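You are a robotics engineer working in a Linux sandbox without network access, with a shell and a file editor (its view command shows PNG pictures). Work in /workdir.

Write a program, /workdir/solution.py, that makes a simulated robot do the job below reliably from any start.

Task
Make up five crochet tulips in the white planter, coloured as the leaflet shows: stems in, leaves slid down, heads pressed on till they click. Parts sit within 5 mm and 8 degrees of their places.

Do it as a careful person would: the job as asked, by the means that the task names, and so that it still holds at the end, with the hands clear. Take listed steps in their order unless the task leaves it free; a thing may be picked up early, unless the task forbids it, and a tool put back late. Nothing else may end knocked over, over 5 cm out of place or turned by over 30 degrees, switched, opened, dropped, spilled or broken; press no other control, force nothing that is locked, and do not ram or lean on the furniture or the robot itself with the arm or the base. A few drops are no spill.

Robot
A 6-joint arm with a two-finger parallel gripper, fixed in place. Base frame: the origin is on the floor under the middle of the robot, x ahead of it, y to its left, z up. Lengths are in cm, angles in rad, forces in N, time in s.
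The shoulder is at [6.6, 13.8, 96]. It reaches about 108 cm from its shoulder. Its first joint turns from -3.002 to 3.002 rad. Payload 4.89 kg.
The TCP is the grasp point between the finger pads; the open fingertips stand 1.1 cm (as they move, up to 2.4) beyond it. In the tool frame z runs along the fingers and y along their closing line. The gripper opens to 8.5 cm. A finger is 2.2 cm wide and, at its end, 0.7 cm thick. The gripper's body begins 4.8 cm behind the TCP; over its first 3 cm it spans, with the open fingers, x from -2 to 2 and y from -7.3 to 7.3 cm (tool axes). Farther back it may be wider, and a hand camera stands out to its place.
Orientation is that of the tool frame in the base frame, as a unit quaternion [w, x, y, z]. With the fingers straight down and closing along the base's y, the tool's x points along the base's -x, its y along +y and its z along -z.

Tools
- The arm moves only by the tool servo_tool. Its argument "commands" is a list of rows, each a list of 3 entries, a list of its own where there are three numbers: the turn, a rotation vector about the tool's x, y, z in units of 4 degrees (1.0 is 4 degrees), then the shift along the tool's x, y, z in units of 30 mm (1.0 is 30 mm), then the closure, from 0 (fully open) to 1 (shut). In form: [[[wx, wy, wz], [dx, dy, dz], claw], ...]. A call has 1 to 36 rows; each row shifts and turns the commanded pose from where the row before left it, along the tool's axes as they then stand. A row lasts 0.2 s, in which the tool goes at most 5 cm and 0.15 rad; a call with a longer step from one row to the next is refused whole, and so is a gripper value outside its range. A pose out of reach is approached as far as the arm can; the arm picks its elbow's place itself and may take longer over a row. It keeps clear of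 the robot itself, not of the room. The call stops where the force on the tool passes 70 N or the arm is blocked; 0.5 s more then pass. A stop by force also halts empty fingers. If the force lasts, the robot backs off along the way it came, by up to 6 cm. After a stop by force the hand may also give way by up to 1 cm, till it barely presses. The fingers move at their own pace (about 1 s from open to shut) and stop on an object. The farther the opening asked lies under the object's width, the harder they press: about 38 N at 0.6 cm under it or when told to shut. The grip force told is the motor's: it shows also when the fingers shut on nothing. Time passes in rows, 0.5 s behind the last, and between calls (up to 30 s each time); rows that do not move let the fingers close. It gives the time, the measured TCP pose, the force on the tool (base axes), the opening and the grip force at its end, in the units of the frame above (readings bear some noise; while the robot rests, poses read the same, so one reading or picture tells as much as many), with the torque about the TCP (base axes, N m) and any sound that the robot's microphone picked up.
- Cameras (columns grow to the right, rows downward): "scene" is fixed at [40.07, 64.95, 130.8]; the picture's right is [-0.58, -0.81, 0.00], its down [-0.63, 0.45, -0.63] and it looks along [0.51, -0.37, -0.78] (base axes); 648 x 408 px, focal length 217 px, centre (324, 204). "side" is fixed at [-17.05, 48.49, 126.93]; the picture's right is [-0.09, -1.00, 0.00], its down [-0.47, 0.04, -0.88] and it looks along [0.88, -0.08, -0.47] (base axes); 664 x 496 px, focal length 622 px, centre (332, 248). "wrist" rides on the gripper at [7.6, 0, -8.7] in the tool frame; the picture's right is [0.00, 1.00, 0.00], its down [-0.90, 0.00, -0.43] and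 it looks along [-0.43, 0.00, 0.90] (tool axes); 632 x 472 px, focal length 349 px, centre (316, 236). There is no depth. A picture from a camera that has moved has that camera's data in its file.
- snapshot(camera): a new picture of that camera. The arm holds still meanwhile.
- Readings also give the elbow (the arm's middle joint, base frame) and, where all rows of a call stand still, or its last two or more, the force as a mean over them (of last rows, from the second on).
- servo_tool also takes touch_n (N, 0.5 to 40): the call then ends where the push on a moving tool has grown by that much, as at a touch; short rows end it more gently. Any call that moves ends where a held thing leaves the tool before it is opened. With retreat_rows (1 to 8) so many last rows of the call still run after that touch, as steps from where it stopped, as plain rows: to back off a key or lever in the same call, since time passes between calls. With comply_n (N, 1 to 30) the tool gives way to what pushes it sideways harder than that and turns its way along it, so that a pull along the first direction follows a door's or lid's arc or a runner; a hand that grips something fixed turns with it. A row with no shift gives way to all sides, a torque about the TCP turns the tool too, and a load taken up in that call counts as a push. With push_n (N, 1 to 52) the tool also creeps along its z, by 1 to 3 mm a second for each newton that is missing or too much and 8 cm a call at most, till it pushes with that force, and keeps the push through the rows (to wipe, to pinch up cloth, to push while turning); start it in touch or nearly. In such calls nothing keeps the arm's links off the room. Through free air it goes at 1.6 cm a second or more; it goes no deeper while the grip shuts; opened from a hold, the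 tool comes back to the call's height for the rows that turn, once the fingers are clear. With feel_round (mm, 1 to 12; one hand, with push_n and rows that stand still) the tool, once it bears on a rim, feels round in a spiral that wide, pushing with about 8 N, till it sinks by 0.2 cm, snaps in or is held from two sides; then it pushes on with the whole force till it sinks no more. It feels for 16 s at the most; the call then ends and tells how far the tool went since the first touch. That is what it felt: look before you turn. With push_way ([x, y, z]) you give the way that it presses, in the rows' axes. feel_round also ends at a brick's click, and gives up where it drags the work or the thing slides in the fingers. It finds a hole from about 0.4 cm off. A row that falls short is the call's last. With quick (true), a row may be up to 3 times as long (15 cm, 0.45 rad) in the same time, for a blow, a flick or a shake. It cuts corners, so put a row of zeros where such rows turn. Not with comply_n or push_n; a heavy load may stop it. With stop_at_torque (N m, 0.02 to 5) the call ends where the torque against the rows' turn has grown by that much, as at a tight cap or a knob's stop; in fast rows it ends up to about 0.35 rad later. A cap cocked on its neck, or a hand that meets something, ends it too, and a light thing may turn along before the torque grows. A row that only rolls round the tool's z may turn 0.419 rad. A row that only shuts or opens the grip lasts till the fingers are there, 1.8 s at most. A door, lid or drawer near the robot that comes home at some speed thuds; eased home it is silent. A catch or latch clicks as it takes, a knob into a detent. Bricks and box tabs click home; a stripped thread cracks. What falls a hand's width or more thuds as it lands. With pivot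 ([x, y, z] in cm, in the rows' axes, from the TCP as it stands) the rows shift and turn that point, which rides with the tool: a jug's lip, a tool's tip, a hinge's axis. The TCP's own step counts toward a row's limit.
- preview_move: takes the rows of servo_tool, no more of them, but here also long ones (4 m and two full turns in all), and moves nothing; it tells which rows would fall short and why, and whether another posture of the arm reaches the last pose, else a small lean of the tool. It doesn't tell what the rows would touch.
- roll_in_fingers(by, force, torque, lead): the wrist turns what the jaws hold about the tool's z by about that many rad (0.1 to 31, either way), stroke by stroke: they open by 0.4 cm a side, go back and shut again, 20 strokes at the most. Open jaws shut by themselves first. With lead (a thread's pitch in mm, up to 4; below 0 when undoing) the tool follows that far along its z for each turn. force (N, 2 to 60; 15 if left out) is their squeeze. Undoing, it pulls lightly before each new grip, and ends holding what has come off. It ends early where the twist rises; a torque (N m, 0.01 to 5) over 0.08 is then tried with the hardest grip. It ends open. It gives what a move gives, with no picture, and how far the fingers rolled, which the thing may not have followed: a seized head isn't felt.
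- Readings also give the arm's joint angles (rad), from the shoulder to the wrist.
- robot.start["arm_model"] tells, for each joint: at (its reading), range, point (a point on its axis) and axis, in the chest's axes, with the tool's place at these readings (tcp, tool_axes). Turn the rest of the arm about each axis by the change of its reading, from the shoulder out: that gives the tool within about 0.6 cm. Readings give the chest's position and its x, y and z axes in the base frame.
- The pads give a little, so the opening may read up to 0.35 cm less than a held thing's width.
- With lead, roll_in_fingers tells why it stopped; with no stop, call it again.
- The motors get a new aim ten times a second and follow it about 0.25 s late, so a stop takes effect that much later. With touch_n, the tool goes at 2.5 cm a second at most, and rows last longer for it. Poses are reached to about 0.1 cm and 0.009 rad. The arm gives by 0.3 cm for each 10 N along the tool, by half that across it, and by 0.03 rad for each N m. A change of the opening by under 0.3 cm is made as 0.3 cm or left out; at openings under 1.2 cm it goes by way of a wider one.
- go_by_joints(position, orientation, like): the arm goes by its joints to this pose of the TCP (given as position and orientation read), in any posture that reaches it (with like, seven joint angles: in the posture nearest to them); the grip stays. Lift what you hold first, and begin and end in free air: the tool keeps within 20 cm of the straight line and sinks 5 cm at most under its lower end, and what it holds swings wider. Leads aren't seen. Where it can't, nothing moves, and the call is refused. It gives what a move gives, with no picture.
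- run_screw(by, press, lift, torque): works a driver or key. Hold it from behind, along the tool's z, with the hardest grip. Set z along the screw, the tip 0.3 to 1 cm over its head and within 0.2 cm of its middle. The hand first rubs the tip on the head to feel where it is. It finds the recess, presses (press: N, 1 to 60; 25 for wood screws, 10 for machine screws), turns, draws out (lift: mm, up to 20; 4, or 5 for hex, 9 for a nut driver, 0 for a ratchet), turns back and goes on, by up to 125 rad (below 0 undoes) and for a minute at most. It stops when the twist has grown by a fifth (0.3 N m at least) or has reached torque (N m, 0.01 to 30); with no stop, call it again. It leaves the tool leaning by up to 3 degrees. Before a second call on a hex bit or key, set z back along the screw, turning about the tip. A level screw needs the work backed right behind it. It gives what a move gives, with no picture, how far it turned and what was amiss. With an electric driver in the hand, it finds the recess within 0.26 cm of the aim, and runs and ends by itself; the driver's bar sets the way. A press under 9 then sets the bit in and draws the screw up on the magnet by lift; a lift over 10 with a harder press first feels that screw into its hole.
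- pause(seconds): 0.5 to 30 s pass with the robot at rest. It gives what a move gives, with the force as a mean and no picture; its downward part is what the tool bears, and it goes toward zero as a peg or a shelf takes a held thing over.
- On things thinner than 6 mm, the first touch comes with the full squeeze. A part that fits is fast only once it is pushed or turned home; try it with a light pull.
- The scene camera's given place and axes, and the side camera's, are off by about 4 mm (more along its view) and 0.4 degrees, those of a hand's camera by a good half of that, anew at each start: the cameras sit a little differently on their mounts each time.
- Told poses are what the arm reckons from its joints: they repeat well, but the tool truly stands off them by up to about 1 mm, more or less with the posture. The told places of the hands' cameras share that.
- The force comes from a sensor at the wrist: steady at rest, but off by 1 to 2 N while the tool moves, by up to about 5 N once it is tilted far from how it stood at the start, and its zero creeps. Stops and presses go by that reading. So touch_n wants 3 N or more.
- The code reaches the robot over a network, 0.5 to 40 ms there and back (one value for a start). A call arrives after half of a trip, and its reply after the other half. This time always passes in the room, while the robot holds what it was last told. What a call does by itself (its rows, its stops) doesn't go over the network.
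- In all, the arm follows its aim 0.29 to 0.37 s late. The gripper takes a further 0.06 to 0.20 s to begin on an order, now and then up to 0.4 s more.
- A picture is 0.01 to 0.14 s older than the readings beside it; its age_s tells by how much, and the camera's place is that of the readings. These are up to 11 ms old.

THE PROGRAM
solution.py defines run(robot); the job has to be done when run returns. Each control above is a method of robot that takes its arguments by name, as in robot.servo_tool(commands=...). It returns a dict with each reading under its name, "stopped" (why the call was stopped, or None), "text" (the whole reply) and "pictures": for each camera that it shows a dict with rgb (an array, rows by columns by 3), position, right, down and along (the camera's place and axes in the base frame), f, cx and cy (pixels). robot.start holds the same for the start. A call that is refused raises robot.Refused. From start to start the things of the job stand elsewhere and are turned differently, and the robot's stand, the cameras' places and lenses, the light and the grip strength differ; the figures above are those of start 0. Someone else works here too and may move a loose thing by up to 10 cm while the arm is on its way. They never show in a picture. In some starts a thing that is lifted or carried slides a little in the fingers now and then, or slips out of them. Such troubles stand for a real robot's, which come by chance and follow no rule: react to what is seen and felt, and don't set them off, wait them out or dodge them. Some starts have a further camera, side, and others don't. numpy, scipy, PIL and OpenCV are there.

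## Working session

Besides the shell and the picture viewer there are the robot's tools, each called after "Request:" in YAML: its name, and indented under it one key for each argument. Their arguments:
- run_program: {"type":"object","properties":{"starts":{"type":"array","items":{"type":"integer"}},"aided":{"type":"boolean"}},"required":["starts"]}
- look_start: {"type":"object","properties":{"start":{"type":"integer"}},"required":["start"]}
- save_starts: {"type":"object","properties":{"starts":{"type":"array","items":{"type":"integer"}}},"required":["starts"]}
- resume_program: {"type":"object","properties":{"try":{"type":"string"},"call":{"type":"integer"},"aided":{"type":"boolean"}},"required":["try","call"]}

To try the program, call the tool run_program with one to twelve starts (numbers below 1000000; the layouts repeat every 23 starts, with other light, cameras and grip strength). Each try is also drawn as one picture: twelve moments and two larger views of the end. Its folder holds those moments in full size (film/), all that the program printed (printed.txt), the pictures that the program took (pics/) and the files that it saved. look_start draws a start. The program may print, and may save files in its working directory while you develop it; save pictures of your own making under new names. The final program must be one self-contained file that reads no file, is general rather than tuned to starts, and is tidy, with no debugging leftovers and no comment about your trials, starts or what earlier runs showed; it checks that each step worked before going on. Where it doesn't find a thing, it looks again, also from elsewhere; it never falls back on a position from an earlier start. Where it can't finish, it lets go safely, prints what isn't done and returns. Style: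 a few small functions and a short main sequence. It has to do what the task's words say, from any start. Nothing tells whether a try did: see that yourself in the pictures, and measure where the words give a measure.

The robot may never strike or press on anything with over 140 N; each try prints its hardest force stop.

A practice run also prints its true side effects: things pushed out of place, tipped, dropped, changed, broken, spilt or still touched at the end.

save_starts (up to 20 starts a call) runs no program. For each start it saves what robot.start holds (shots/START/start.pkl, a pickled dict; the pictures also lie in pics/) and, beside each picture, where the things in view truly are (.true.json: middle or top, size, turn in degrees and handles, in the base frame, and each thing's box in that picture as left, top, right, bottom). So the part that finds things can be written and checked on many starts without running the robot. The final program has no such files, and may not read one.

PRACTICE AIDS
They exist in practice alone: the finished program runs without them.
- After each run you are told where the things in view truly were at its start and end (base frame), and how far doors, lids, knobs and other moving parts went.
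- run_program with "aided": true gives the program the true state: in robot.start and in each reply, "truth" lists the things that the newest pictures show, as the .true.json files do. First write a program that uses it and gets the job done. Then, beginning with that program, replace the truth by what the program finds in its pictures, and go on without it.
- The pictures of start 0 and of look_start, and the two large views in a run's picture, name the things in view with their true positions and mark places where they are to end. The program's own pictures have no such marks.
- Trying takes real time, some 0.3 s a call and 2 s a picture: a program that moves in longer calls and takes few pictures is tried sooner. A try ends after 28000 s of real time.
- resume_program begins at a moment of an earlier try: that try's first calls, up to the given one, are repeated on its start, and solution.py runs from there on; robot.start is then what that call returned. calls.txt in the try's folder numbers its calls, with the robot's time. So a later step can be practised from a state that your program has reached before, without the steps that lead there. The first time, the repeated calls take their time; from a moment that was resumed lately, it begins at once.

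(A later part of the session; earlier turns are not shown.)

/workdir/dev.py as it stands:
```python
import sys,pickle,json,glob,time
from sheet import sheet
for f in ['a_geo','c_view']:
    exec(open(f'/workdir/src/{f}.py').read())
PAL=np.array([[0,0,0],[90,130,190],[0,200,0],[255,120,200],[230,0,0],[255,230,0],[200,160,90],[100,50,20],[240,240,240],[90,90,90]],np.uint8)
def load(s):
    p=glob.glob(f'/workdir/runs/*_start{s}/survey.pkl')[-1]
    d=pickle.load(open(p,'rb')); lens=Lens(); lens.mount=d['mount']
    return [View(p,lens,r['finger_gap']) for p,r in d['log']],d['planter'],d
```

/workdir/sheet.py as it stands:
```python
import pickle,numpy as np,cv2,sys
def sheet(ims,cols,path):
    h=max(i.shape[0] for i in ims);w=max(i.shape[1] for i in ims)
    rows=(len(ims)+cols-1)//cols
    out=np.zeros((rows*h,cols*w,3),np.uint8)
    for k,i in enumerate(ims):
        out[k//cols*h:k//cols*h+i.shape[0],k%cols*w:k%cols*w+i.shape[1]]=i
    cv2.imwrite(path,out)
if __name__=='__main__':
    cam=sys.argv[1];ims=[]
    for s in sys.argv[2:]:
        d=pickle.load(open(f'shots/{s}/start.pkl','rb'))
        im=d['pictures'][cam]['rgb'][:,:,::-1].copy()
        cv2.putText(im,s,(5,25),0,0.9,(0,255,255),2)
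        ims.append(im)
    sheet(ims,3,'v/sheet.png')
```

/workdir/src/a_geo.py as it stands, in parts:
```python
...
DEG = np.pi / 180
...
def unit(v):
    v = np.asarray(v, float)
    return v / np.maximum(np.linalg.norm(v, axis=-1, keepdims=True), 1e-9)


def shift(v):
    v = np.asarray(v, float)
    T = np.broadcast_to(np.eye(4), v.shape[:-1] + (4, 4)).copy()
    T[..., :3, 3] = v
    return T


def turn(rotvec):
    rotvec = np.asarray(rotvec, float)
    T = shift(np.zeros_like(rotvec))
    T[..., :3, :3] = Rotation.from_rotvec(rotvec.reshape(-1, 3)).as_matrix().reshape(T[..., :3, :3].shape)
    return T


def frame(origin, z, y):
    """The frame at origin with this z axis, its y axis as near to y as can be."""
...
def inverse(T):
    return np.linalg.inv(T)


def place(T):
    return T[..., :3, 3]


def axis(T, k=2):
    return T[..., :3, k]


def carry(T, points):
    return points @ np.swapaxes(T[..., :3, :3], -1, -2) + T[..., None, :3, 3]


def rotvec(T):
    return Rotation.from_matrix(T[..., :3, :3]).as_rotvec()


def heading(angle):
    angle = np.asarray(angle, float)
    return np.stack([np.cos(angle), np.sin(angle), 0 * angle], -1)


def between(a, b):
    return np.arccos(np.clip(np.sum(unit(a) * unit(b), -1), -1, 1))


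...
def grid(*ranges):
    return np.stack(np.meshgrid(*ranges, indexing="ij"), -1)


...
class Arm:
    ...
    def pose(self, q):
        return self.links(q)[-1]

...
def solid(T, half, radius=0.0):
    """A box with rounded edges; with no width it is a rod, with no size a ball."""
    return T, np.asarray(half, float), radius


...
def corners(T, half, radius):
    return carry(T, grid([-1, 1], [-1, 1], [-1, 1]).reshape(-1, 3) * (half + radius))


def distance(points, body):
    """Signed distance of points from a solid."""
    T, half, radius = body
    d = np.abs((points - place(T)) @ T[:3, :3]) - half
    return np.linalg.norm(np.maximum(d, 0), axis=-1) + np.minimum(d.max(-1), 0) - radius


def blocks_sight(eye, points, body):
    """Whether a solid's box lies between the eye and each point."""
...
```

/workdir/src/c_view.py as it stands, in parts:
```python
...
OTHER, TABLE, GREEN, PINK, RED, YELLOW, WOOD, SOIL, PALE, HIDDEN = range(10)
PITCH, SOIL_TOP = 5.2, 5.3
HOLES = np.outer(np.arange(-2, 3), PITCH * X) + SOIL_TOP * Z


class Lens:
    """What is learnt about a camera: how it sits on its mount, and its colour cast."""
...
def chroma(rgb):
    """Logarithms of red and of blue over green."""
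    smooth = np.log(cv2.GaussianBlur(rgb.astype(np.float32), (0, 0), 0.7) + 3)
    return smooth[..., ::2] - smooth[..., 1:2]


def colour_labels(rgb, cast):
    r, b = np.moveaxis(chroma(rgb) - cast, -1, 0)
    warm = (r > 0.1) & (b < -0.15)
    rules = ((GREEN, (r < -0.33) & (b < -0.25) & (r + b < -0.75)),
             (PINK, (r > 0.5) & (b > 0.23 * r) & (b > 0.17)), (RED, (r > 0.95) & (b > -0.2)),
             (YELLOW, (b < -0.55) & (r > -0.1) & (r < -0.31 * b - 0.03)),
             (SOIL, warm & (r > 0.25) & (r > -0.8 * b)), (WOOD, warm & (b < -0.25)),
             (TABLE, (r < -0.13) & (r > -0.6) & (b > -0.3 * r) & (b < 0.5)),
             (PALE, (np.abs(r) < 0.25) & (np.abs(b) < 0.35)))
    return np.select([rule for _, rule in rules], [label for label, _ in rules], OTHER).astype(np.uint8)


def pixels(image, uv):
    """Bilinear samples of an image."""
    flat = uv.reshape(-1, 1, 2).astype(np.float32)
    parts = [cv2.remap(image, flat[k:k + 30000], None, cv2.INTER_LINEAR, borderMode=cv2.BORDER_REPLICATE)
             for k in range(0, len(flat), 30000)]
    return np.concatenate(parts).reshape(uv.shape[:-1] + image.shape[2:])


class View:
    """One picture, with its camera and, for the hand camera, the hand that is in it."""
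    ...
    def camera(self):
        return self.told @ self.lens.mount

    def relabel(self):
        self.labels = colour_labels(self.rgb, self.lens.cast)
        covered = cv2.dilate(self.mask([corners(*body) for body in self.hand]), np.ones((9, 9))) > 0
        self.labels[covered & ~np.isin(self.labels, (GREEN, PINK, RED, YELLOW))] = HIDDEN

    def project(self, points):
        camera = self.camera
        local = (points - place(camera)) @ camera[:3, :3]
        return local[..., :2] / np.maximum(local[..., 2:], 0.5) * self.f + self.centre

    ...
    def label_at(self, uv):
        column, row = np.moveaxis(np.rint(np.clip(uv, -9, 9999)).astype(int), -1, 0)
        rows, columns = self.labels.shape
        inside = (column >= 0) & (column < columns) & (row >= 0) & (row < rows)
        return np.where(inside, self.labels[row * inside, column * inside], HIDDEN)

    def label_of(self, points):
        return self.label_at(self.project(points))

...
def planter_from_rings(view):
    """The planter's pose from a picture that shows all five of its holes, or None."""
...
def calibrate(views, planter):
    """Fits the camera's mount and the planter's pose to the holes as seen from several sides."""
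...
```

View /workdir/v/a.png

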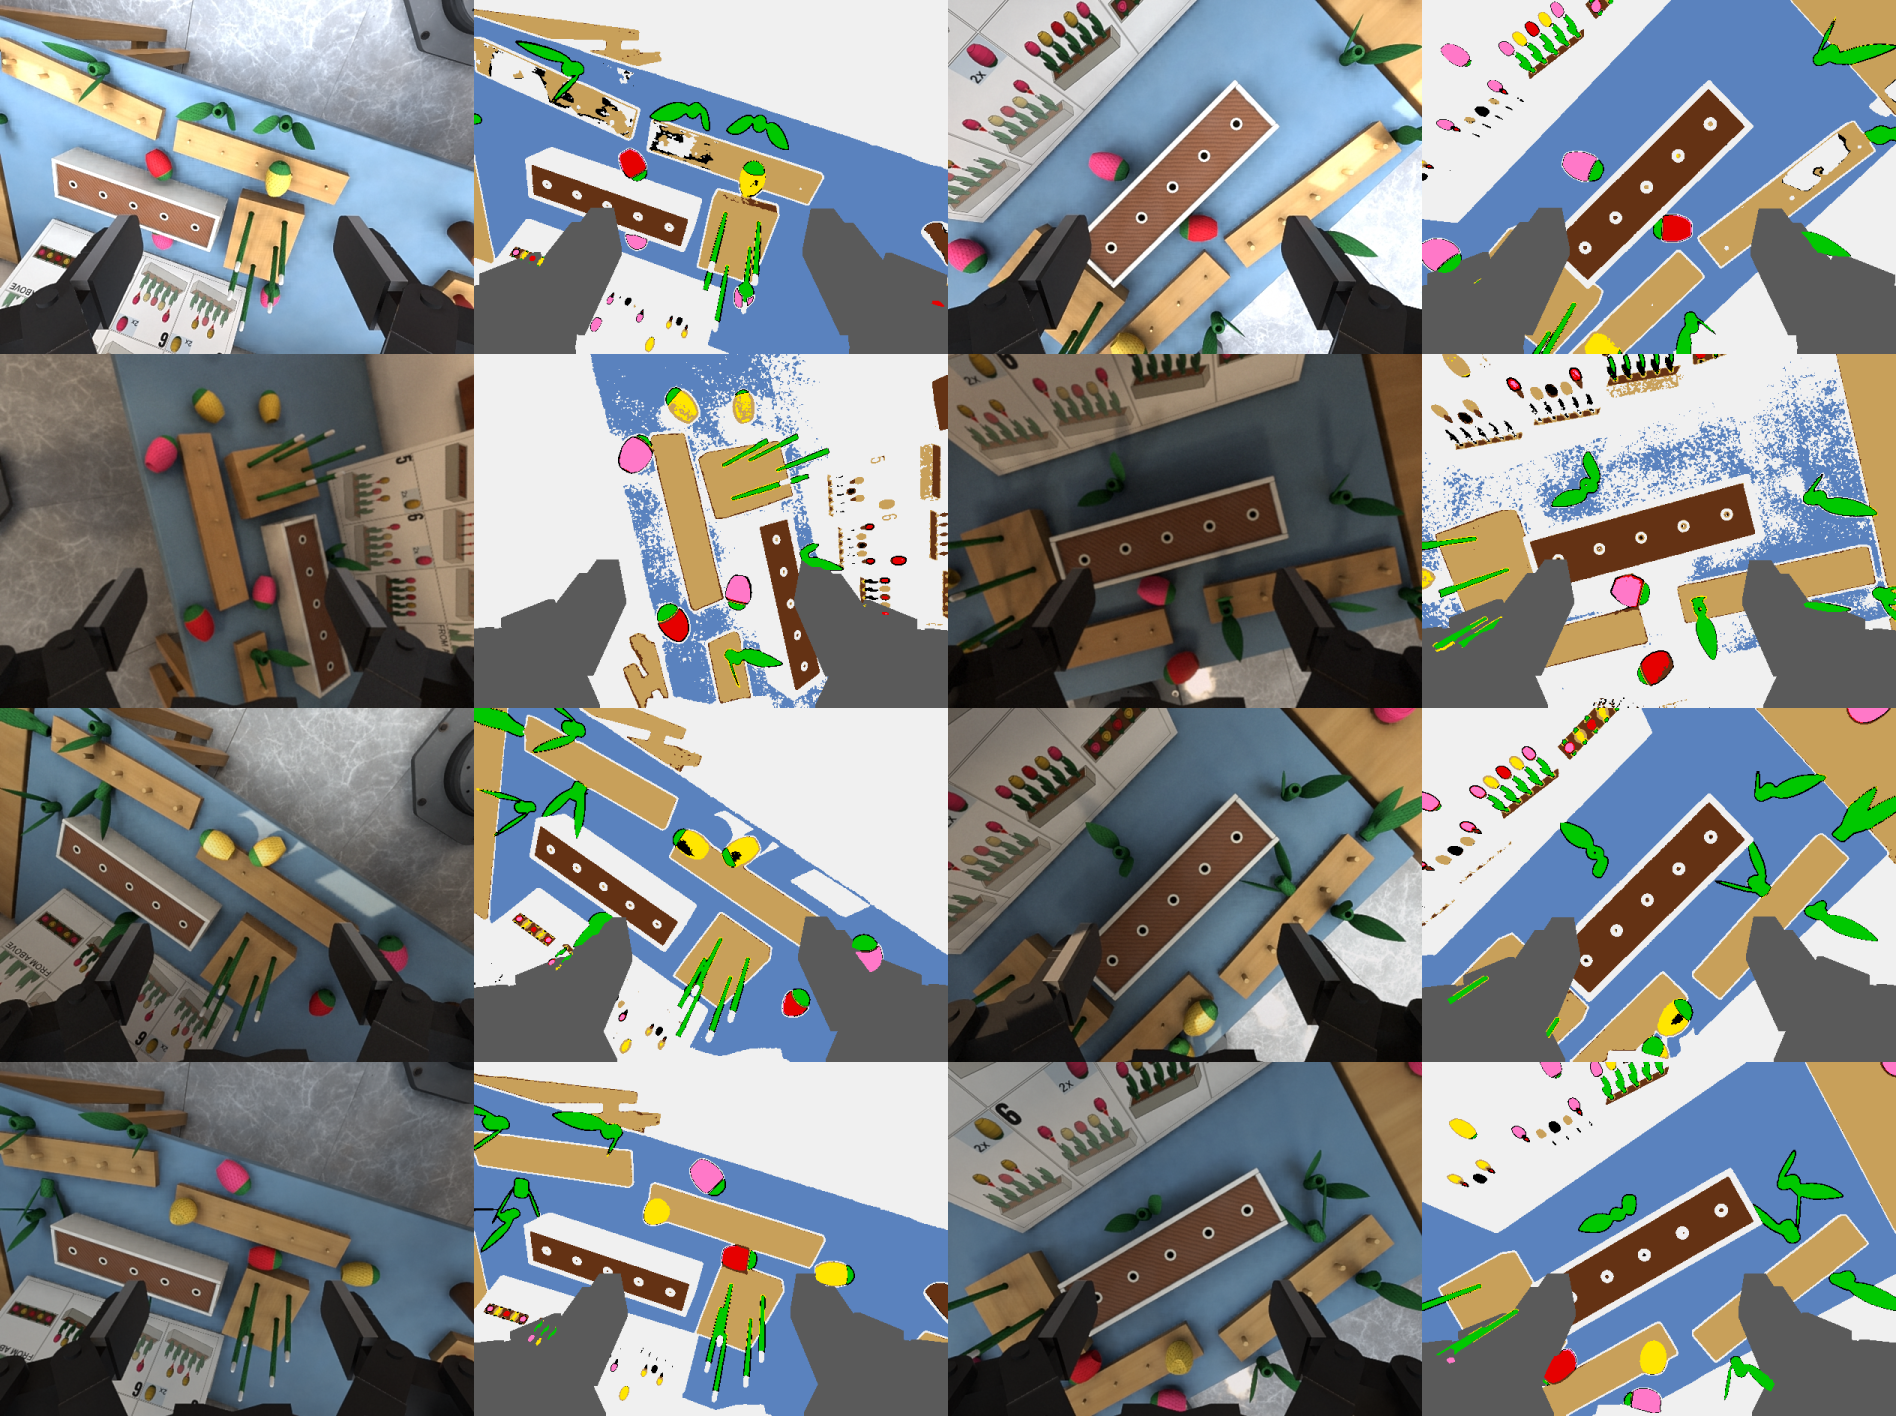

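View /workdir/runs/011_start6/pics/002_wrist.png

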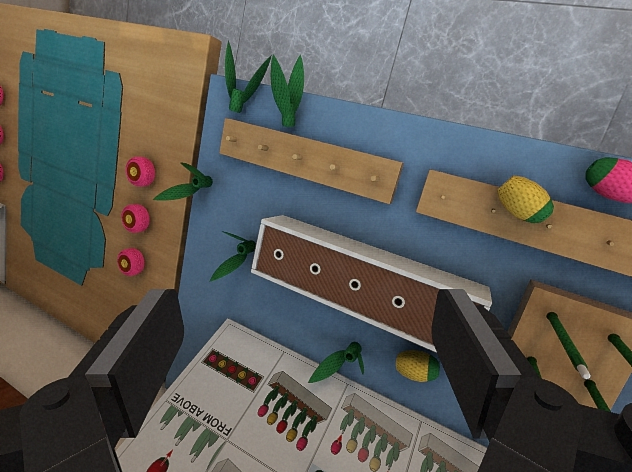

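```bash
cd /workdir; cat >> dev.py <<'E'
def truth(s):
    return json.load(open(f'/workdir/shots/{s}/pics/000_scene.true.json'))['things']
E
cat > t2.py <<'E'
from dev import *
np.set_printoptions(precision=2,suppress=True,linewidth=200)
for s in (5,9,14,16,18):
    views,pl,d=load(s)
    def med(P,name,ok=None):
        C=[];B=[]
        for v in views:
            uv=v.project(P); m=v.label_at(uv)!=HIDDEN
            if ok is not None: m&=np.isin(v.label_at(uv),ok)
            if m.any(): C.append(pixels(chroma(v.rgb),uv[m])); B.append(pixels(v.rgb,uv[m]))
        C=np.concatenate(C);B=np.concatenate(B)
        print('  ',name,np.median(C,0),'lo',np.percentile(C,10,axis=0),'hi',np.percentile(C,90,axis=0),np.median(B,0))
    print(s)
    med(carry(pl,grid(np.linspace(-12,12,25),[-2,-1.5,1.5,2],[5.3]).reshape(-1,3)),'soil')
    med(carry(pl,grid(np.linspace(-12,12,25),[-3.45,3.45],[5.5]).reshape(-1,3)),'rim ')
    med(carry(pl,grid(np.linspace(-14,18,25),np.linspace(-12,12,25),[0]).reshape(-1,3)),'tabl',[TABLE,PALE] if s==14 else [TABLE])
    T=truth(s); rng=np.random.default_rng(0)
    for c in ('pink','red','yellow'):
        med(np.concatenate([np.array(t['centre'])+rng.uniform(-.7,.7,(40,3)) for t in T if t['name'].startswith(c)]),c[:4])
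    med(np.concatenate([np.array(t['centre'])+np.outer(np.linspace(-3,5,20),Z) for t in T if 'stem' in t['name']]),'stem')
    c=np.mean([t['centre'] for t in T if 'stem' in t['name']],0);c[2]=77
    med(c+rng.uniform(-3,3,(100,3))*[1,1,0],'wood')
print([t['name'] for t in T])
E
python t2.py
```

```text
5
   soil [ 0.41 -0.34] lo [ 0.39 -0.37] hi [ 0.44 -0.3 ] [99. 65. 45.]
   rim  [ 0.03 -0.07] lo [ 0.01 -0.08] hi [ 0.04 -0.04] [194. 190. 177.]
   tabl [-0.23  0.14] lo [-0.25  0.12] hi [-0.2   0.16] [ 83. 105. 121.]
   pink [1.11 0.48] lo [-0.2  -0.49] hi [1.21 0.5 ] [246.  79. 123.]
   red [1.76 0.2 ] lo [1.73 0.18] hi [1.8  0.22] [216.  35.  43.]
   yell [ 0.19 -0.96] lo [ 0.13 -1.01] hi [ 0.21 -0.9 ] [234. 191.  71.]
   stem [-0.71 -0.83] lo [-0.79 -0.97] hi [-0.4  -0.66] [29. 61. 25.]
   wood [ 0.28 -0.49] lo [-0.24 -0.8 ] hi [ 0.31 -0.43] [138. 103.  63.]
9
   soil [ 0.38 -0.26] lo [ 0.35 -0.29] hi [ 0.4  -0.23] [167. 114.  87.]
   rim  [-0. -0.] lo [-0. -0.] hi [0. 0.] [255. 255. 255.]
   tabl [-0.25  0.19] lo [-0.27  0.18] hi [-0.24  0.2 ] [129. 167. 201.]
   pink [0.88 0.49] lo [-0.26 -0.39] hi [1.14 0.56] [247.   96.  149.5]
   red [1.57 0.27] lo [1.29 0.21] hi [1.72 0.31] [252.  51.  67.]
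   yell [ 0.   -0.64] lo [-0.   -0.89] hi [ 0.18 -0.54] [254. 253. 131.]
   stem [-0.79 -0.69] lo [-0.85 -0.79] hi [-0.59 -0.55] [41. 94. 45.]
   wood [ 0.23 -0.41] lo [-0.38 -0.66] hi [ 0.25 -0.38] [224. 177. 118.]
14
   soil [ 0.51 -0.44] lo [ 0.48 -0.49] hi [ 0.54 -0.39] [73. 43. 27.]
   rim  [ 0.11 -0.14] lo [ 0.09 -0.16] hi [ 0.12 -0.11] [152. 138. 119.]
   tabl [-0.11  0.05] lo [-0.15 -0.19] hi [0.14 0.1 ] [57. 64. 67.]
   pink [1.33 0.43] lo [1.   0.13] hi [1.39 0.48] [169.  45.  66.]
   red [1.93 0.16] lo [ 1.54 -0.09] hi [2.01 0.23] [143.  19.  22.]
   yell [ 0.3 -1.1] lo [ 0.26 -1.17] hi [ 0.32 -1.02] [171. 126.  40.]
   stem [-0.7  -0.89] lo [-0.84 -1.2 ] hi [-0.43 -0.73] [23. 50. 19.]
   wood [ 0.34 -0.54] lo [-0.28 -0.91] hi [ 0.37 -0.43] [105.  74.  42.]
16
   soil [ 0.42 -0.34] lo [ 0.39 -0.37] hi [ 0.44 -0.3 ] [99. 64. 45.]
   rim  [ 0.02 -0.06] lo [ 0.01 -0.07] hi [ 0.03 -0.05] [195. 191. 180.]
   tabl [-0.24  0.15] lo [-0.26  0.13] hi [-0.21  0.17] [ 76.  97. 113.]
   pink [1.24 0.53] lo [1.16 0.49] hi [1.31 0.56] [179.5  50.   87. ]
   red [1.9  0.28] lo [ 0.4  -0.51] hi [2.   0.33] [126.  18.  25.]
   yell [ 0.08 -0.65] lo [-0.12 -0.93] hi [ 0.2  -0.45] [238.  215.5 109. ]
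   stem [-0.79 -0.84] lo [-0.88 -0.96] hi [-0.63 -0.73] [21. 51. 21.]
   wood [ 0.29 -0.48] lo [-0.37 -0.8 ] hi [ 0.31 -0.43] [124.  92.  56.]
18
   soil [ 0.38 -0.29] lo [ 0.36 -0.32] hi [ 0.4  -0.25] [102.  69.  51.]
   rim  [-0.   -0.02] lo [-0.01 -0.03] hi [ 0.01 -0.01] [200. 201. 197.]
   tabl [-0.27  0.19] lo [-0.29  0.17] hi [-0.25  0.21] [ 78. 103. 126.]
   pink [1.16 0.55] lo [0.67 0.16] hi [1.23 0.58] [200.  63. 106.]
   red [1.75 0.28] lo [1.44 0.03] hi [1.81 0.32] [175.  29.  40.]
   yell [ 0.19 -0.95] lo [ 0.16 -1.01] hi [ 0.22 -0.89] [173.5 141.   52. ]
   stem [-0.82 -0.76] lo [-0.92 -0.88] hi [-0.66 -0.65] [26. 62. 27.]
   wood [ 0.23 -0.44] lo [-0.43 -0.75] hi [ 0.25 -0.41] [145. 113.  72.]
['white planter', 'tulip stem', 'leaf pair', 'tulip stem', 'leaf pair', 'tulip stem', 'leaf pair', 'tulip stem', 'leaf pair', 'tulip stem', 'leaf pair', 'pink tulip head', 'yellow tulip head', 'red tulip head', 'yellow tulip head', 'pink tulip head']
```

```bash
cd /workdir; python - <<'E'
import re
s=open('src/c_view.py').read()
old=s[s.index('def colour_labels'):s.index('def pixels')]
new='''def colour_labels(rgb, cast):
    r, b = np.moveaxis(chroma(rgb) - cast, -1, 0)
    warm = (r > 0.08) & (b < -0.13)
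    rules = ((GREEN, (r < -0.33) & (b < -0.2) & (r + b < -0.72)),
             (PINK, (r > 0.5) & (b > 0.3 * r)), (RED, (r > 0.95) & (b > -0.15)),
             (YELLOW, (r > -0.2) & (b < -0.45 - 0.9 * np.maximum(r, -r))),
             (SOIL, warm & (r > 0.25) & (r > -0.95 * b)), (WOOD, (r > -0.05) & (b < -0.22)),
             (TABLE, (r < -0.12) & (r > -0.55) & (b > -0.3 * r) & (b < 0.5)),
             (PALE, (np.abs(r) < 0.25) & (np.abs(b) < 0.3)))
    return np.select([rule for _, rule in rules], [label for label, _ in rules], OTHER).astype(np.uint8)


'''
s=s.replace(old,new)
s=s.replace("PITCH, SOIL_TOP = 5.2, 5.3\n","PITCH, SOIL_TOP = 5.2, 5.3\nSOIL_CHROMA = np.array([0.39, -0.28])\n")
s+='''

def balance_colours(views, planter):
    """Takes the camera's colour cast from the planter's soil."""
    soil = carry(planter, grid(np.linspace(-12, 12, 25), [-1.8, 1.8], [SOIL_TOP]).reshape(-1, 3))
    samples = [pixels(chroma(view.rgb), view.project(soil))[view.label_of(soil) != HIDDEN] for view in views]
    views[0].lens.cast = np.median(np.concatenate(samples), 0) - SOIL_CHROMA
    for view in views:
        view.relabel()
'''
open('src/c_view.py','w').write(s)
E
cat > src/d_parts.py <<'E'


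# ---------------------------------------------------------------- the things and their outlines

STEM_LENGTH, STEM_DEPTH, SOCKET_DEPTH = 14.2, 3.7, 1.2
BLADE_LEAN, BLADE_LENGTH = 20.7 * DEG, 7.62
BLADE = shift([0.85, 0, 1.15]) @ turn(BLADE_LEAN * Y)
BLADE_EDGE = np.array([[0, 0.3], [0.8, 0.6], [1.9, 0.95], [3.3, 1.13], [4.7, 1.0], [6.0, 0.65], [7.62, 0.03]])
CALYX = np.array([[0, 0.55], [0.3, 0.95], [0.7, 1.28], [1.1, 1.5]])
PETALS = np.array([[1.1, 1.5], [1.7, 1.72], [2.35, 1.8], [3.0, 1.75], [3.7, 1.56], [4.4, 1.27], [4.95, 1.0]])
HALF_TURN = turn(np.pi * Z)


def lathe(profile):
    return np.concatenate([r * heading(np.arange(24) * 15 * DEG) + z * Z for z, r in profile])


def block_solid(half):
    return solid(shift(half[2] * Z), half)


def rod(low, high, radius, x=0.0):
    return solid(shift([x, 0, (low + high) / 2]), [0, 0, (high - low) / 2 - radius], radius)


class Shape:
    """A kind of thing: convex pieces of one colour each, and solids for keeping clear of it."""

    def __init__(self, name, pieces, solids, middle, probes):
        self.name, self.pieces, self.solids, self.middle = name, pieces, solids, middle * Z
        self.colour = pieces[0][0]
        self.probes = [(label, np.reshape(points, (-1, 3)) - self.middle) for label, points in probes]


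def stem_shape():
    pieces = [(GREEN, lathe([[0, 0.4], [13.0, 0.4]])), (PALE, lathe([[13.0, 0.275], [14.05, 0.275], [14.2, 0.15]]))]
    return Shape("stem", pieces, [rod(0, STEM_LENGTH, 0.4)], 8.0, [(GREEN, np.outer(np.linspace(3.5, 12.5, 9), Z))])


def leaf_shape():
    blade = np.array([[x * (0.08 + 0.1 * w), y * w, z] for z, w in BLADE_EDGE for x, y in ((1, 0), (-1, 0), (0, 1), (0, -1))])
    inner = np.array([[0, y, z] for z, w in ((1.5, 0.4), (3.3, 0.8), (5.0, 0.6), (6.6, 0)) for y in (-w, w)])
    sides = (BLADE, HALF_TURN @ BLADE)
    pieces = [(GREEN, lathe([[0, 0.85], [2.8, 0.85]]))] + [(GREEN, carry(side, blade)) for side in sides]
    solids = [solid(shift(1.4 * Z), [0.2, 0.2, 0.8], 0.6)]
    solids += [solid(side @ shift(z * Z), [0, y, length], 0.25) for side in sides for z, y, length in ((3.3, 0.85, 2.0), (4.2, 0.2, 3.15))]
    tube = [[0, y, z] for y in (-0.5, 0.5) for z in (0.4, 1.4, 2.4)]
    return Shape("leaf", pieces, solids, 1.4, [(GREEN, np.concatenate([tube] + [carry(side, inner) for side in sides]))])


def head_shape(colour):
    solids = [solid(shift(z * Z), [0, 0, 0], radius) for z, radius in ((1.3, 1.4), (2.4, 1.8), (3.6, 1.5))]
    probes = [(colour, np.outer([1.8, 2.6, 3.4, 4.2, 4.6], Z)), (GREEN, np.outer([0.3, 0.6], Z))]
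    return Shape("head", [(colour, lathe(PETALS)), (GREEN, lathe(CALYX))], solids, 2.4, probes)


def wood_shape(name, half, pegs):
    box = block_solid(np.array(half))
    face = grid(np.linspace(-1, 1, 7) * (half[0] - 0.5), [0.5 - half[1], half[1] - 0.5], [2 * half[2] - 0.4])
    return Shape(name, [(WOOD, corners(*box))], [box] + pegs, 2 * half[2] - 0.4, [(WOOD, face)])


STEM, LEAF = stem_shape(), leaf_shape()
HEADS = {colour: head_shape(colour) for colour in (PINK, YELLOW, RED)}
BLOCK = wood_shape("block", [7.2, 4.5, 1.5], [])
RACK = wood_shape("rack", [13.0, 2.2, 0.7], [rod(1.0, 2.9, 0.35, x) for x in HOLES[:, 0]])
PLANTER = Shape("planter", [(PALE, corners(*block_solid([13.7, 3.7, 2.75])))], [block_solid([13.7, 3.7, 2.75])], SOIL_TOP, [])


class Thing:
    def __init__(self, shape, pose):
        self.shape, self.pose = shape, pose

    @property
    def middle(self):
        return carry(self.pose, self.shape.middle[None])[0]

    @property
    def solids(self):
        return [(self.pose @ T, half, radius) for T, half, radius in self.shape.solids]


def outline(view, thing):
    """Points on a thing's outline in a view, their outward directions and the colour within."""
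    hulls = []
    for label, cloud in thing.shape.pieces:
        cloud = carry(thing.pose, cloud)
        uv = view.project(cloud)
        order = cv2.convexHull(uv.astype(np.float32), returnPoints=False)[:, 0]
        order = np.append(order, order[0])
        outward = unit(np.diff(uv[order], axis=0))[:, ::-1] * [1, -1]
        hulls.append((label, cloud[order], uv[order], outward, np.linalg.norm(cloud.mean(0) - place(view.camera))))
    found = []
    for label, rim, uv, outward, depth in hulls:
        run = np.append(0, np.cumsum(np.linalg.norm(np.diff(uv, axis=0), axis=1)))
        count = int(np.clip(run[-1] / 5, 8, 70))
        side, part = np.divmod(np.interp((np.arange(count) + 0.5) / count * run[-1], run, np.arange(len(run))), 1)
        side = np.minimum(side.astype(int), len(outward) - 1)
        points = rim[side] + part[:, None] * (rim[side + 1] - rim[side])
        seen = np.ones(count, bool)
        for other, _, other_uv, other_outward, other_depth in hulls:
            if other_uv is not uv and (other == label or other_depth < depth):
                seen &= np.sum((view.project(points)[:, None] - other_uv[:-1]) * other_outward, -1).max(1) > 1.5
        found.append((points[seen], outward[side[seen]], np.full(seen.sum(), label)))
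    return [np.concatenate(column) for column in zip(*found)]


def edge_offsets(view, uv, outward, colours, reach):
    """How far outward from each pixel its colour ends; not a number where no edge is near."""
    steps = np.arange(-reach, reach + 4.0)
    labels = view.label_at(uv[:, None] + steps[:, None] * outward[:, None])
    inside = labels == colours[:, None]
    outside = ~inside & (labels != HIDDEN)
    ends = inside[:, :-3] & outside[:, 1:-2] & outside[:, 2:-1] & outside[:, 3:]
    offsets = steps[np.where(ends, np.abs(steps[:-3] + 0.5), np.inf).argmin(1)] + 0.5
    for _ in range(2):
        across = offsets[:, None] + np.linspace(-2, 2, 9)
        profile = pixels(view.rgb, uv[:, None] + across[..., None] * outward[:, None]).astype(float)
        contrast = profile[:, :1] - profile[:, -1:]
        share = np.sum((profile - profile[:, -1:]) * contrast, -1) / (np.sum(contrast ** 2, -1) + 1)
        offsets = offsets - 2.25 + 0.5 * np.clip(share, 0, 1).sum(1)
    return np.where(ends.any(1), offsets, np.nan)


def compare(view, thing, screens, reach):
    """For each outline point in sight: how far the picture's edge is from it, and how it follows the pose."""
    points, outward, colours = outline(view, thing)
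    eye, uv = place(view.camera), view.project(points)
    depth = (points - eye) @ axis(view.camera)
    seen = (view.label_at(uv + 3 * outward) != HIDDEN) & (depth > 3)
    for body in screens if seen.any() else ():
        seen &= ~blocks_sight(eye, points + 0.2 * unit(eye - points), body)
    if not seen.any():
        return np.zeros(0), np.zeros((0, 6))
    points, outward, uv = points[seen], outward[seen], uv[seen]
    pull = np.column_stack([view.f * outward, -np.sum(outward * (uv - view.centre), 1)]) @ view.camera[:3, :3].T
    pull /= depth[seen, None]
    return edge_offsets(view, uv, outward, colours[seen], reach), np.hstack([pull, np.cross(points - thing.middle, pull)])


def support(thing, views, screens=(), slack=1.5):
    """The share of a thing's visible outline that lies on edges in the pictures, and how much is visible."""
    offsets = np.concatenate([compare(view, thing, screens, int(slack) + 2)[0] for view in views])
    return np.sum(np.abs(offsets) < slack) / (len(offsets) + 3), len(offsets)


def fit(thing, views, screens=(), doubt=(2, 2, 2, 0.5, 0.5, 0.5), reaches=(9, 9, 6, 4, 3, 3)):
    """The thing moved so that its outline follows the pictures; doubt bounds its shift and turn."""
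    moved, trust = Thing(thing.shape, thing.pose), np.diag(1 / np.square(doubt))
    for reach in reaches:
        error = np.append(moved.middle - thing.middle, rotvec(moved.pose @ inverse(thing.pose)))
        normal, push = trust.copy(), -trust @ error
        for view in views:
            offsets, slopes = compare(view, moved, screens, reach)
            found = np.isfinite(offsets)
            offsets, slopes = offsets[found], slopes[found]
            weights = 40 / (found.sum() + 20) / (1 + (3 * offsets / reach) ** 2)
            normal += slopes.T @ (weights[:, None] * slopes)
            push += slopes.T @ (weights * offsets)
        step = np.linalg.solve(normal, push)
        moved.pose = shift(moved.middle + step[:3]) @ turn(step[3:]) @ shift(-moved.middle) @ moved.pose
    moved.spread = np.linalg.inv(normal)
    return moved
E
sed -i "s/for f in \['a_geo','c_view'\]:/for f in sorted(x[:-3] for x in __import__('os').listdir('\/workdir\/src') if x[1]=='_'):/" dev.py
cat >> dev.py <<'E'
np.set_printoptions(precision=2,suppress=True,linewidth=200)
def draw(view,things,scale=1,screens=()):
    im=cv2.resize(view.rgb[:,:,::-1],None,fx=scale,fy=scale,interpolation=cv2.INTER_CUBIC)
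    for t in things:
        P,N,C=outline(view,t)
        for p in view.project(P):
            if np.abs(p).max()<2000: cv2.circle(im,tuple(np.rint(((p+.5)*scale-.5)*8).astype(int).tolist()),6,(255,0,255) if t.shape.name!='head' else (255,255,0),-1,cv2.LINE_AA,3)
    return im
E
cat > t2.py <<'E'
from dev import *
G=pickle.load(open('runs/006_start0/geo.pkl','rb'))
lens=Lens(); V=[View(p,lens,r['finger_gap']) for r,p,t in G]
for v in V:
    pl=planter_from_rings(v)
    if pl is not None: break
pl=calibrate(V,pl); balance_colours(V,pl); print(place(pl),place(lens.mount),lens.cast)
pickle.dump((pl,lens.mount,lens.cast),open('v/geo0.pkl','wb'))
for t in truth(0): print(t['name'],t['centre'],t['yaw'],t['tilt'])
sheet([cv2.resize(v.rgb[:,:,::-1],None,fx=.5,fy=.5,interpolation=cv2.INTER_AREA) for v in V],5,'v/a.png')
E
python t2.py
```

```text
[67.17 45.25 73.99] [ 0.05 -0.17  0.19] [-0.01 -0.07]
white planter [67.2, 45.3, 76.7] -45.0 0
tulip stem [47.3, 61.4, 81.5] -135.0 0
leaf pair [72.3, 49.5, 78.1] -50.0 0
tulip stem [51.0, 57.7, 81.5] -135.0 0
leaf pair [60.0, 32.1, 79.5] -178.0 0
tulip stem [51.0, 65.1, 81.5] -135.0 0
leaf pair [80.9, 33.8, 78.1] -128.0 0
tulip stem [54.7, 61.4, 81.5] -135.0 0
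leaf pair [83.4, 26.9, 78.1] -31.0 0
tulip stem [56.5, 66.9, 81.5] -135.0 0
leaf pair [80.8, 21.7, 78.1] 131.0 0
pink tulip head [36.7, 60.5, 75.8] 78.0 90
yellow tulip head [55.9, 48.1, 75.8] 13.0 99
red tulip head [45.3, 68.7, 75.8] 129.0 90
yellow tulip head [37.8, 49.9, 75.8] -100.0 90
pink tulip head [43.6, 43.1, 75.8] 62.0 90
```

View /workdir/v/a.png

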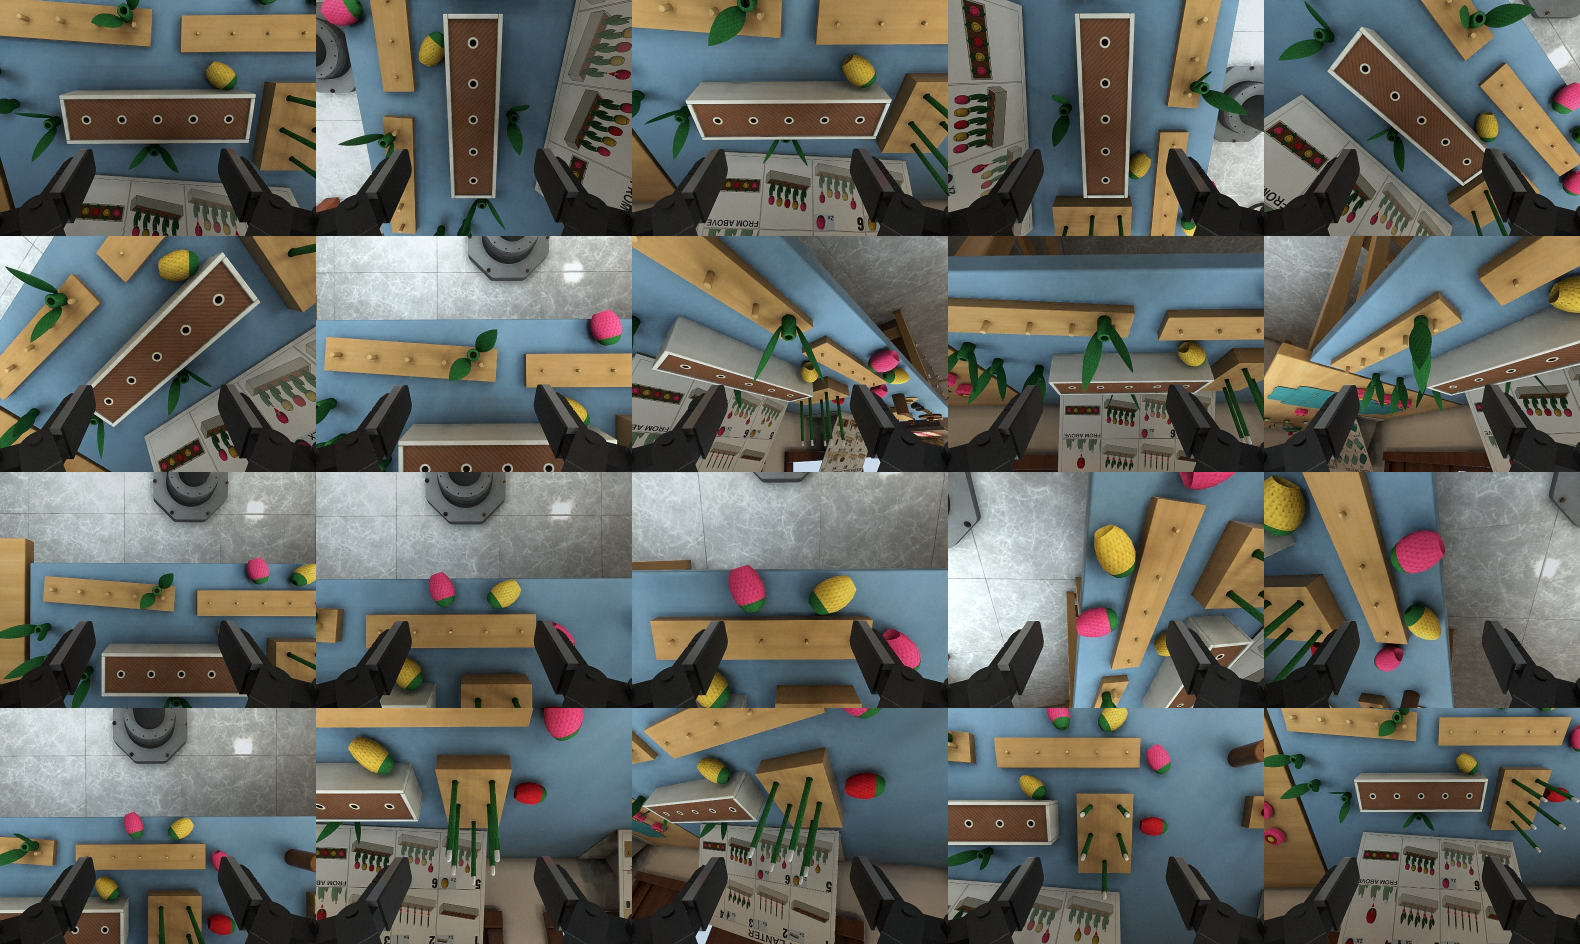

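```bash
cd /workdir; cat > src/e_find.py <<'E'


# ---------------------------------------------------------------- finding the things

CELL = 0.4
SPACE_LOW, SPACE_HIGH = np.array([-56, -40, 0.2]), np.array([40, 24, 13.5])
YARN = (GREEN, PINK, RED, YELLOW)


class Evidence:
    """How well the pictures agree that each cell of the space over the table has a colour."""

    def __init__(self, views, planter):
        self.origin = planter.pose
        local = grid(*(np.arange(low, high, CELL) for low, high in zip(SPACE_LOW, SPACE_HIGH)))
        self.cells = carry(self.origin, local.reshape(-1, 3)).reshape(local.shape)
        labels = np.array([view.label_of(self.cells) for view in views])
        self.ground = labels[..., 0]
        self.over_table = (labels == TABLE).any(0)
        self.share = {}
        for colour in YARN + (WOOD,):
            ayes = (labels == colour).sum(0)
            some = ayes >= 2
            noes = np.zeros(some.sum())
            for view, seen in zip(views, labels[:, some]):
                against = (seen != colour) & ~np.isin(seen, YARN + (HIDDEN, OTHER))
                noes += against & ~blocks_sight(place(view.camera), self.cells[some], planter.solids[0])
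            self.share[colour] = np.zeros(some.shape, np.float32)
            self.share[colour][some] = ayes[some] / (ayes[some] + 1.5 * noes + 1)

    def index(self, points):
        local = (points - place(self.origin)) @ self.origin[:3, :3]
        cell = np.clip(np.rint((local - SPACE_LOW) / CELL).astype(int), 0, np.array(self.cells.shape[:3]) - 1)
        return tuple(np.moveaxis(cell, -1, 0))

    def explain(self, thing, colours):
        """Clears the cells that a thing takes up, so that it is not found twice."""
        for colour in colours:
            cells = np.nonzero(self.share[colour])
            near = np.min([distance(self.cells[cells], body) for body in thing.solids], 0) < 0.6
            self.share[colour][tuple(index[near] for index in cells)] = 0

    def guesses(self, shape, turns, allowed, count=4):
        """The poses that put the most of a shape into cells of its colours."""
        share = {label: ndimage.maximum_filter(self.share[label], 2) / 2 + self.share[label] / 2 for label, _ in shape.probes}
        thick = ndimage.uniform_filter(self.share[shape.colour], 3) * allowed
        budget = int(1.2e7 / len(turns) / sum(len(points) for _, points in shape.probes))
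        best = np.argpartition(-thick.ravel(), budget)[:budget]
        middles = self.cells.reshape(-1, 3)[best[thick.ravel()[best] > 0.1]]
        probes = [(label, carry(turns, points)) for label, points in shape.probes]
        scores = np.array([np.concatenate([share[label][self.index(middle + points)] for label, points in probes], 1).mean(1)
                           for middle in middles]).reshape(-1, len(turns))
        poses = []
        while len(poses) < count and scores.max(initial=0) > 0.3:
            i, j = np.unravel_index(scores.argmax(), scores.shape)
            poses.append(shift(middles[i]) @ turns[j] @ shift(-shape.middle))
            alike = between(axis(turns), axis(turns[j])) < 0.6
            scores[np.ix_(np.linalg.norm(middles - middles[i], axis=1) < 2.0, alike)] = 0
        return poses


def directions(count):
    height = 1 - 2 * np.arange(count) / (count - 1)
    return heading(np.arange(count) * 2.39996) * np.sqrt(1 - height ** 2)[:, None] + height[:, None] * Z


def turns_of(shape):
    """A net over the ways in which a thing of this shape can be turned."""
    spins = turn(np.outer(np.arange(0, np.pi, (3 if shape.colour == WOOD else 12) * DEG), Z))
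    if shape.colour == WOOD:
        return spins
    ways = directions(500 if shape is STEM else 200)
    tilts = frame(np.zeros(3), ways[(ways[:, 2] > -0.3) | (shape.name == "head")], [0.6, 0.8, 0.01])
    return (tilts[:, None] @ spins).reshape(-1, 4, 4) if shape is LEAF else tilts
E
cat > t3.py <<'E'
from dev import *
G=pickle.load(open('runs/006_start0/geo.pkl','rb'))
pl,mount,cast=pickle.load(open('v/geo0.pkl','rb'))
lens=Lens(); lens.mount=mount; lens.cast=cast; V=[View(p,lens,r['finger_gap']) for r,p,t in G]
planter=Thing(PLANTER,pl)
t=time.time(); ev=Evidence(V,planter); print('ev',time.time()-t)
loc=(ev.cells-place(pl))@pl[:3,:3]
found=[]
for shape,n in ((BLOCK,1),(RACK,2),(HEADS[RED],1),(HEADS[YELLOW],2),(HEADS[PINK],2),(STEM,5),(LEAF,5)):
    for k in range(n):
        t=time.time()
        allowed=(loc[...,0]<30)&(loc[...,1]<12)&(loc[...,0]>-40)
        if shape.colour==WOOD: allowed&=np.abs(loc[...,2]-shape.middle[2])<0.21; allowed&=loc[...,0]<22
        gs=ev.guesses(shape,turns_of(shape),allowed); t1=time.time()
        scr=[f.solids[0] for f in found if f.shape.colour==WOOD]+planter.solids
        fs=[fit(Thing(shape,g),V,scr) for g in gs]; sc=[support(f,V,scr)[0] for f in fs]
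        if not fs: print(shape.name,'none'); continue
        f=fs[int(np.argmax(sc))]; found.append(f); ev.explain(f,{l for l,_ in shape.probes})
        print(shape.name,np.round(sc,2),f.middle,place(f.pose),axis(f.pose),round(t1-t,2),round(time.time()-t1,2))
pickle.dump([(f.shape.name,f.shape.colour,f.pose) for f in found],open('v/found0.pkl','wb'))
sheet([draw(V[k],found) for k in (7,8,12,13,16,18)],3,'v/a.png')
E
python t3.py
```

```text
ev 2.8330516815185547
block [0.49 0.37 0.24 0.06] [53.01 62.68 76.82] [53.05 62.76 74.22] [-0.01 -0.03  1.  ] 0.21 0.3
rack [0.4  0.29 0.39 0.23] [46.78 48.51 75.46] [46.8  48.56 74.46] [-0.03 -0.05  1.  ] 0.18 0.4
rack [0.29 0.39 0.33 0.31] [69.08 23.94 75.5 ] [68.92 23.8  74.52] [0.16 0.14 0.98] 0.12 0.41
head [0.87 0.88 0.87 0.57] [45.3  68.83 75.73] [43.73 70.64 75.89] [ 0.65 -0.75 -0.07] 0.27 0.32
head [0.49 0.87 0.87 0.32] [55.95 48.22 75.84] [55.72 50.54 76.41] [ 0.1  -0.97 -0.23] 0.65 0.46
head [0.9  0.9  0.9  0.88] [37.91 49.95 75.79] [40.25 49.47 75.95] [-0.98  0.2  -0.07] 0.56 0.4
head [0.89 0.85 0.88 0.44] [43.71 43.15 75.85] [44.84 45.27 75.95] [-0.47 -0.88 -0.04] 0.68 0.42
head [0.8  0.41 0.77 0.38] [36.77 60.58 75.82] [37.17 62.93 76.  ] [-0.17 -0.98 -0.08] 0.58 0.36
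stem [0.85 0.82 0.2  0.21] [50.99 57.69 82.46] [51.01 57.71 74.46] [-0. -0.  1.] 0.56 0.39
stem [0.82 0.2  0.21 0.21] [54.7  61.36 82.47] [54.7  61.37 74.47] [-0. -0.  1.] 0.55 0.37
stem [0.2  0.21 0.21 0.16] [73.53 48.28 77.19] [72.32 50.21 69.52] [ 0.15 -0.24  0.96] 0.56 0.4
stem [0.2  0.81 0.16 0.14] [56.56 66.88 82.46] [56.55 66.88 74.46] [ 0. -0.  1.] 0.59 0.36
stem [0.2  0.16 0.14 0.23] [82.26 28.52 78.62] [84.67 26.3  71.33] [-0.3   0.28  0.91] 0.56 0.35
leaf [0.88 0.89 0.83 0.89] [80.82 21.72 75.55] [80.84 21.72 74.15] [-0.01  0.    1.  ] 0.59 0.53
leaf [0.88 0.83 0.22 0.92] [83.46 26.89 75.53] [83.48 26.89 74.13] [-0.02  0.    1.  ] 0.59 0.55
leaf [0.88 0.83 0.83 0.4 ] [60.05 32.09 76.89] [60.05 32.09 75.49] [-0. -0.  1.] 0.6 0.57
leaf [0.83 0.83 0.4  0.23] [80.92 33.82 75.47] [80.94 33.82 74.07] [-0.01  0.    1.  ] 0.6 0.55
leaf [0.9  0.07 0.07 0.13] [72.28 49.49 75.45] [72.28 49.49 74.05] [-0.  0.  1.] 0.6 0.5
```

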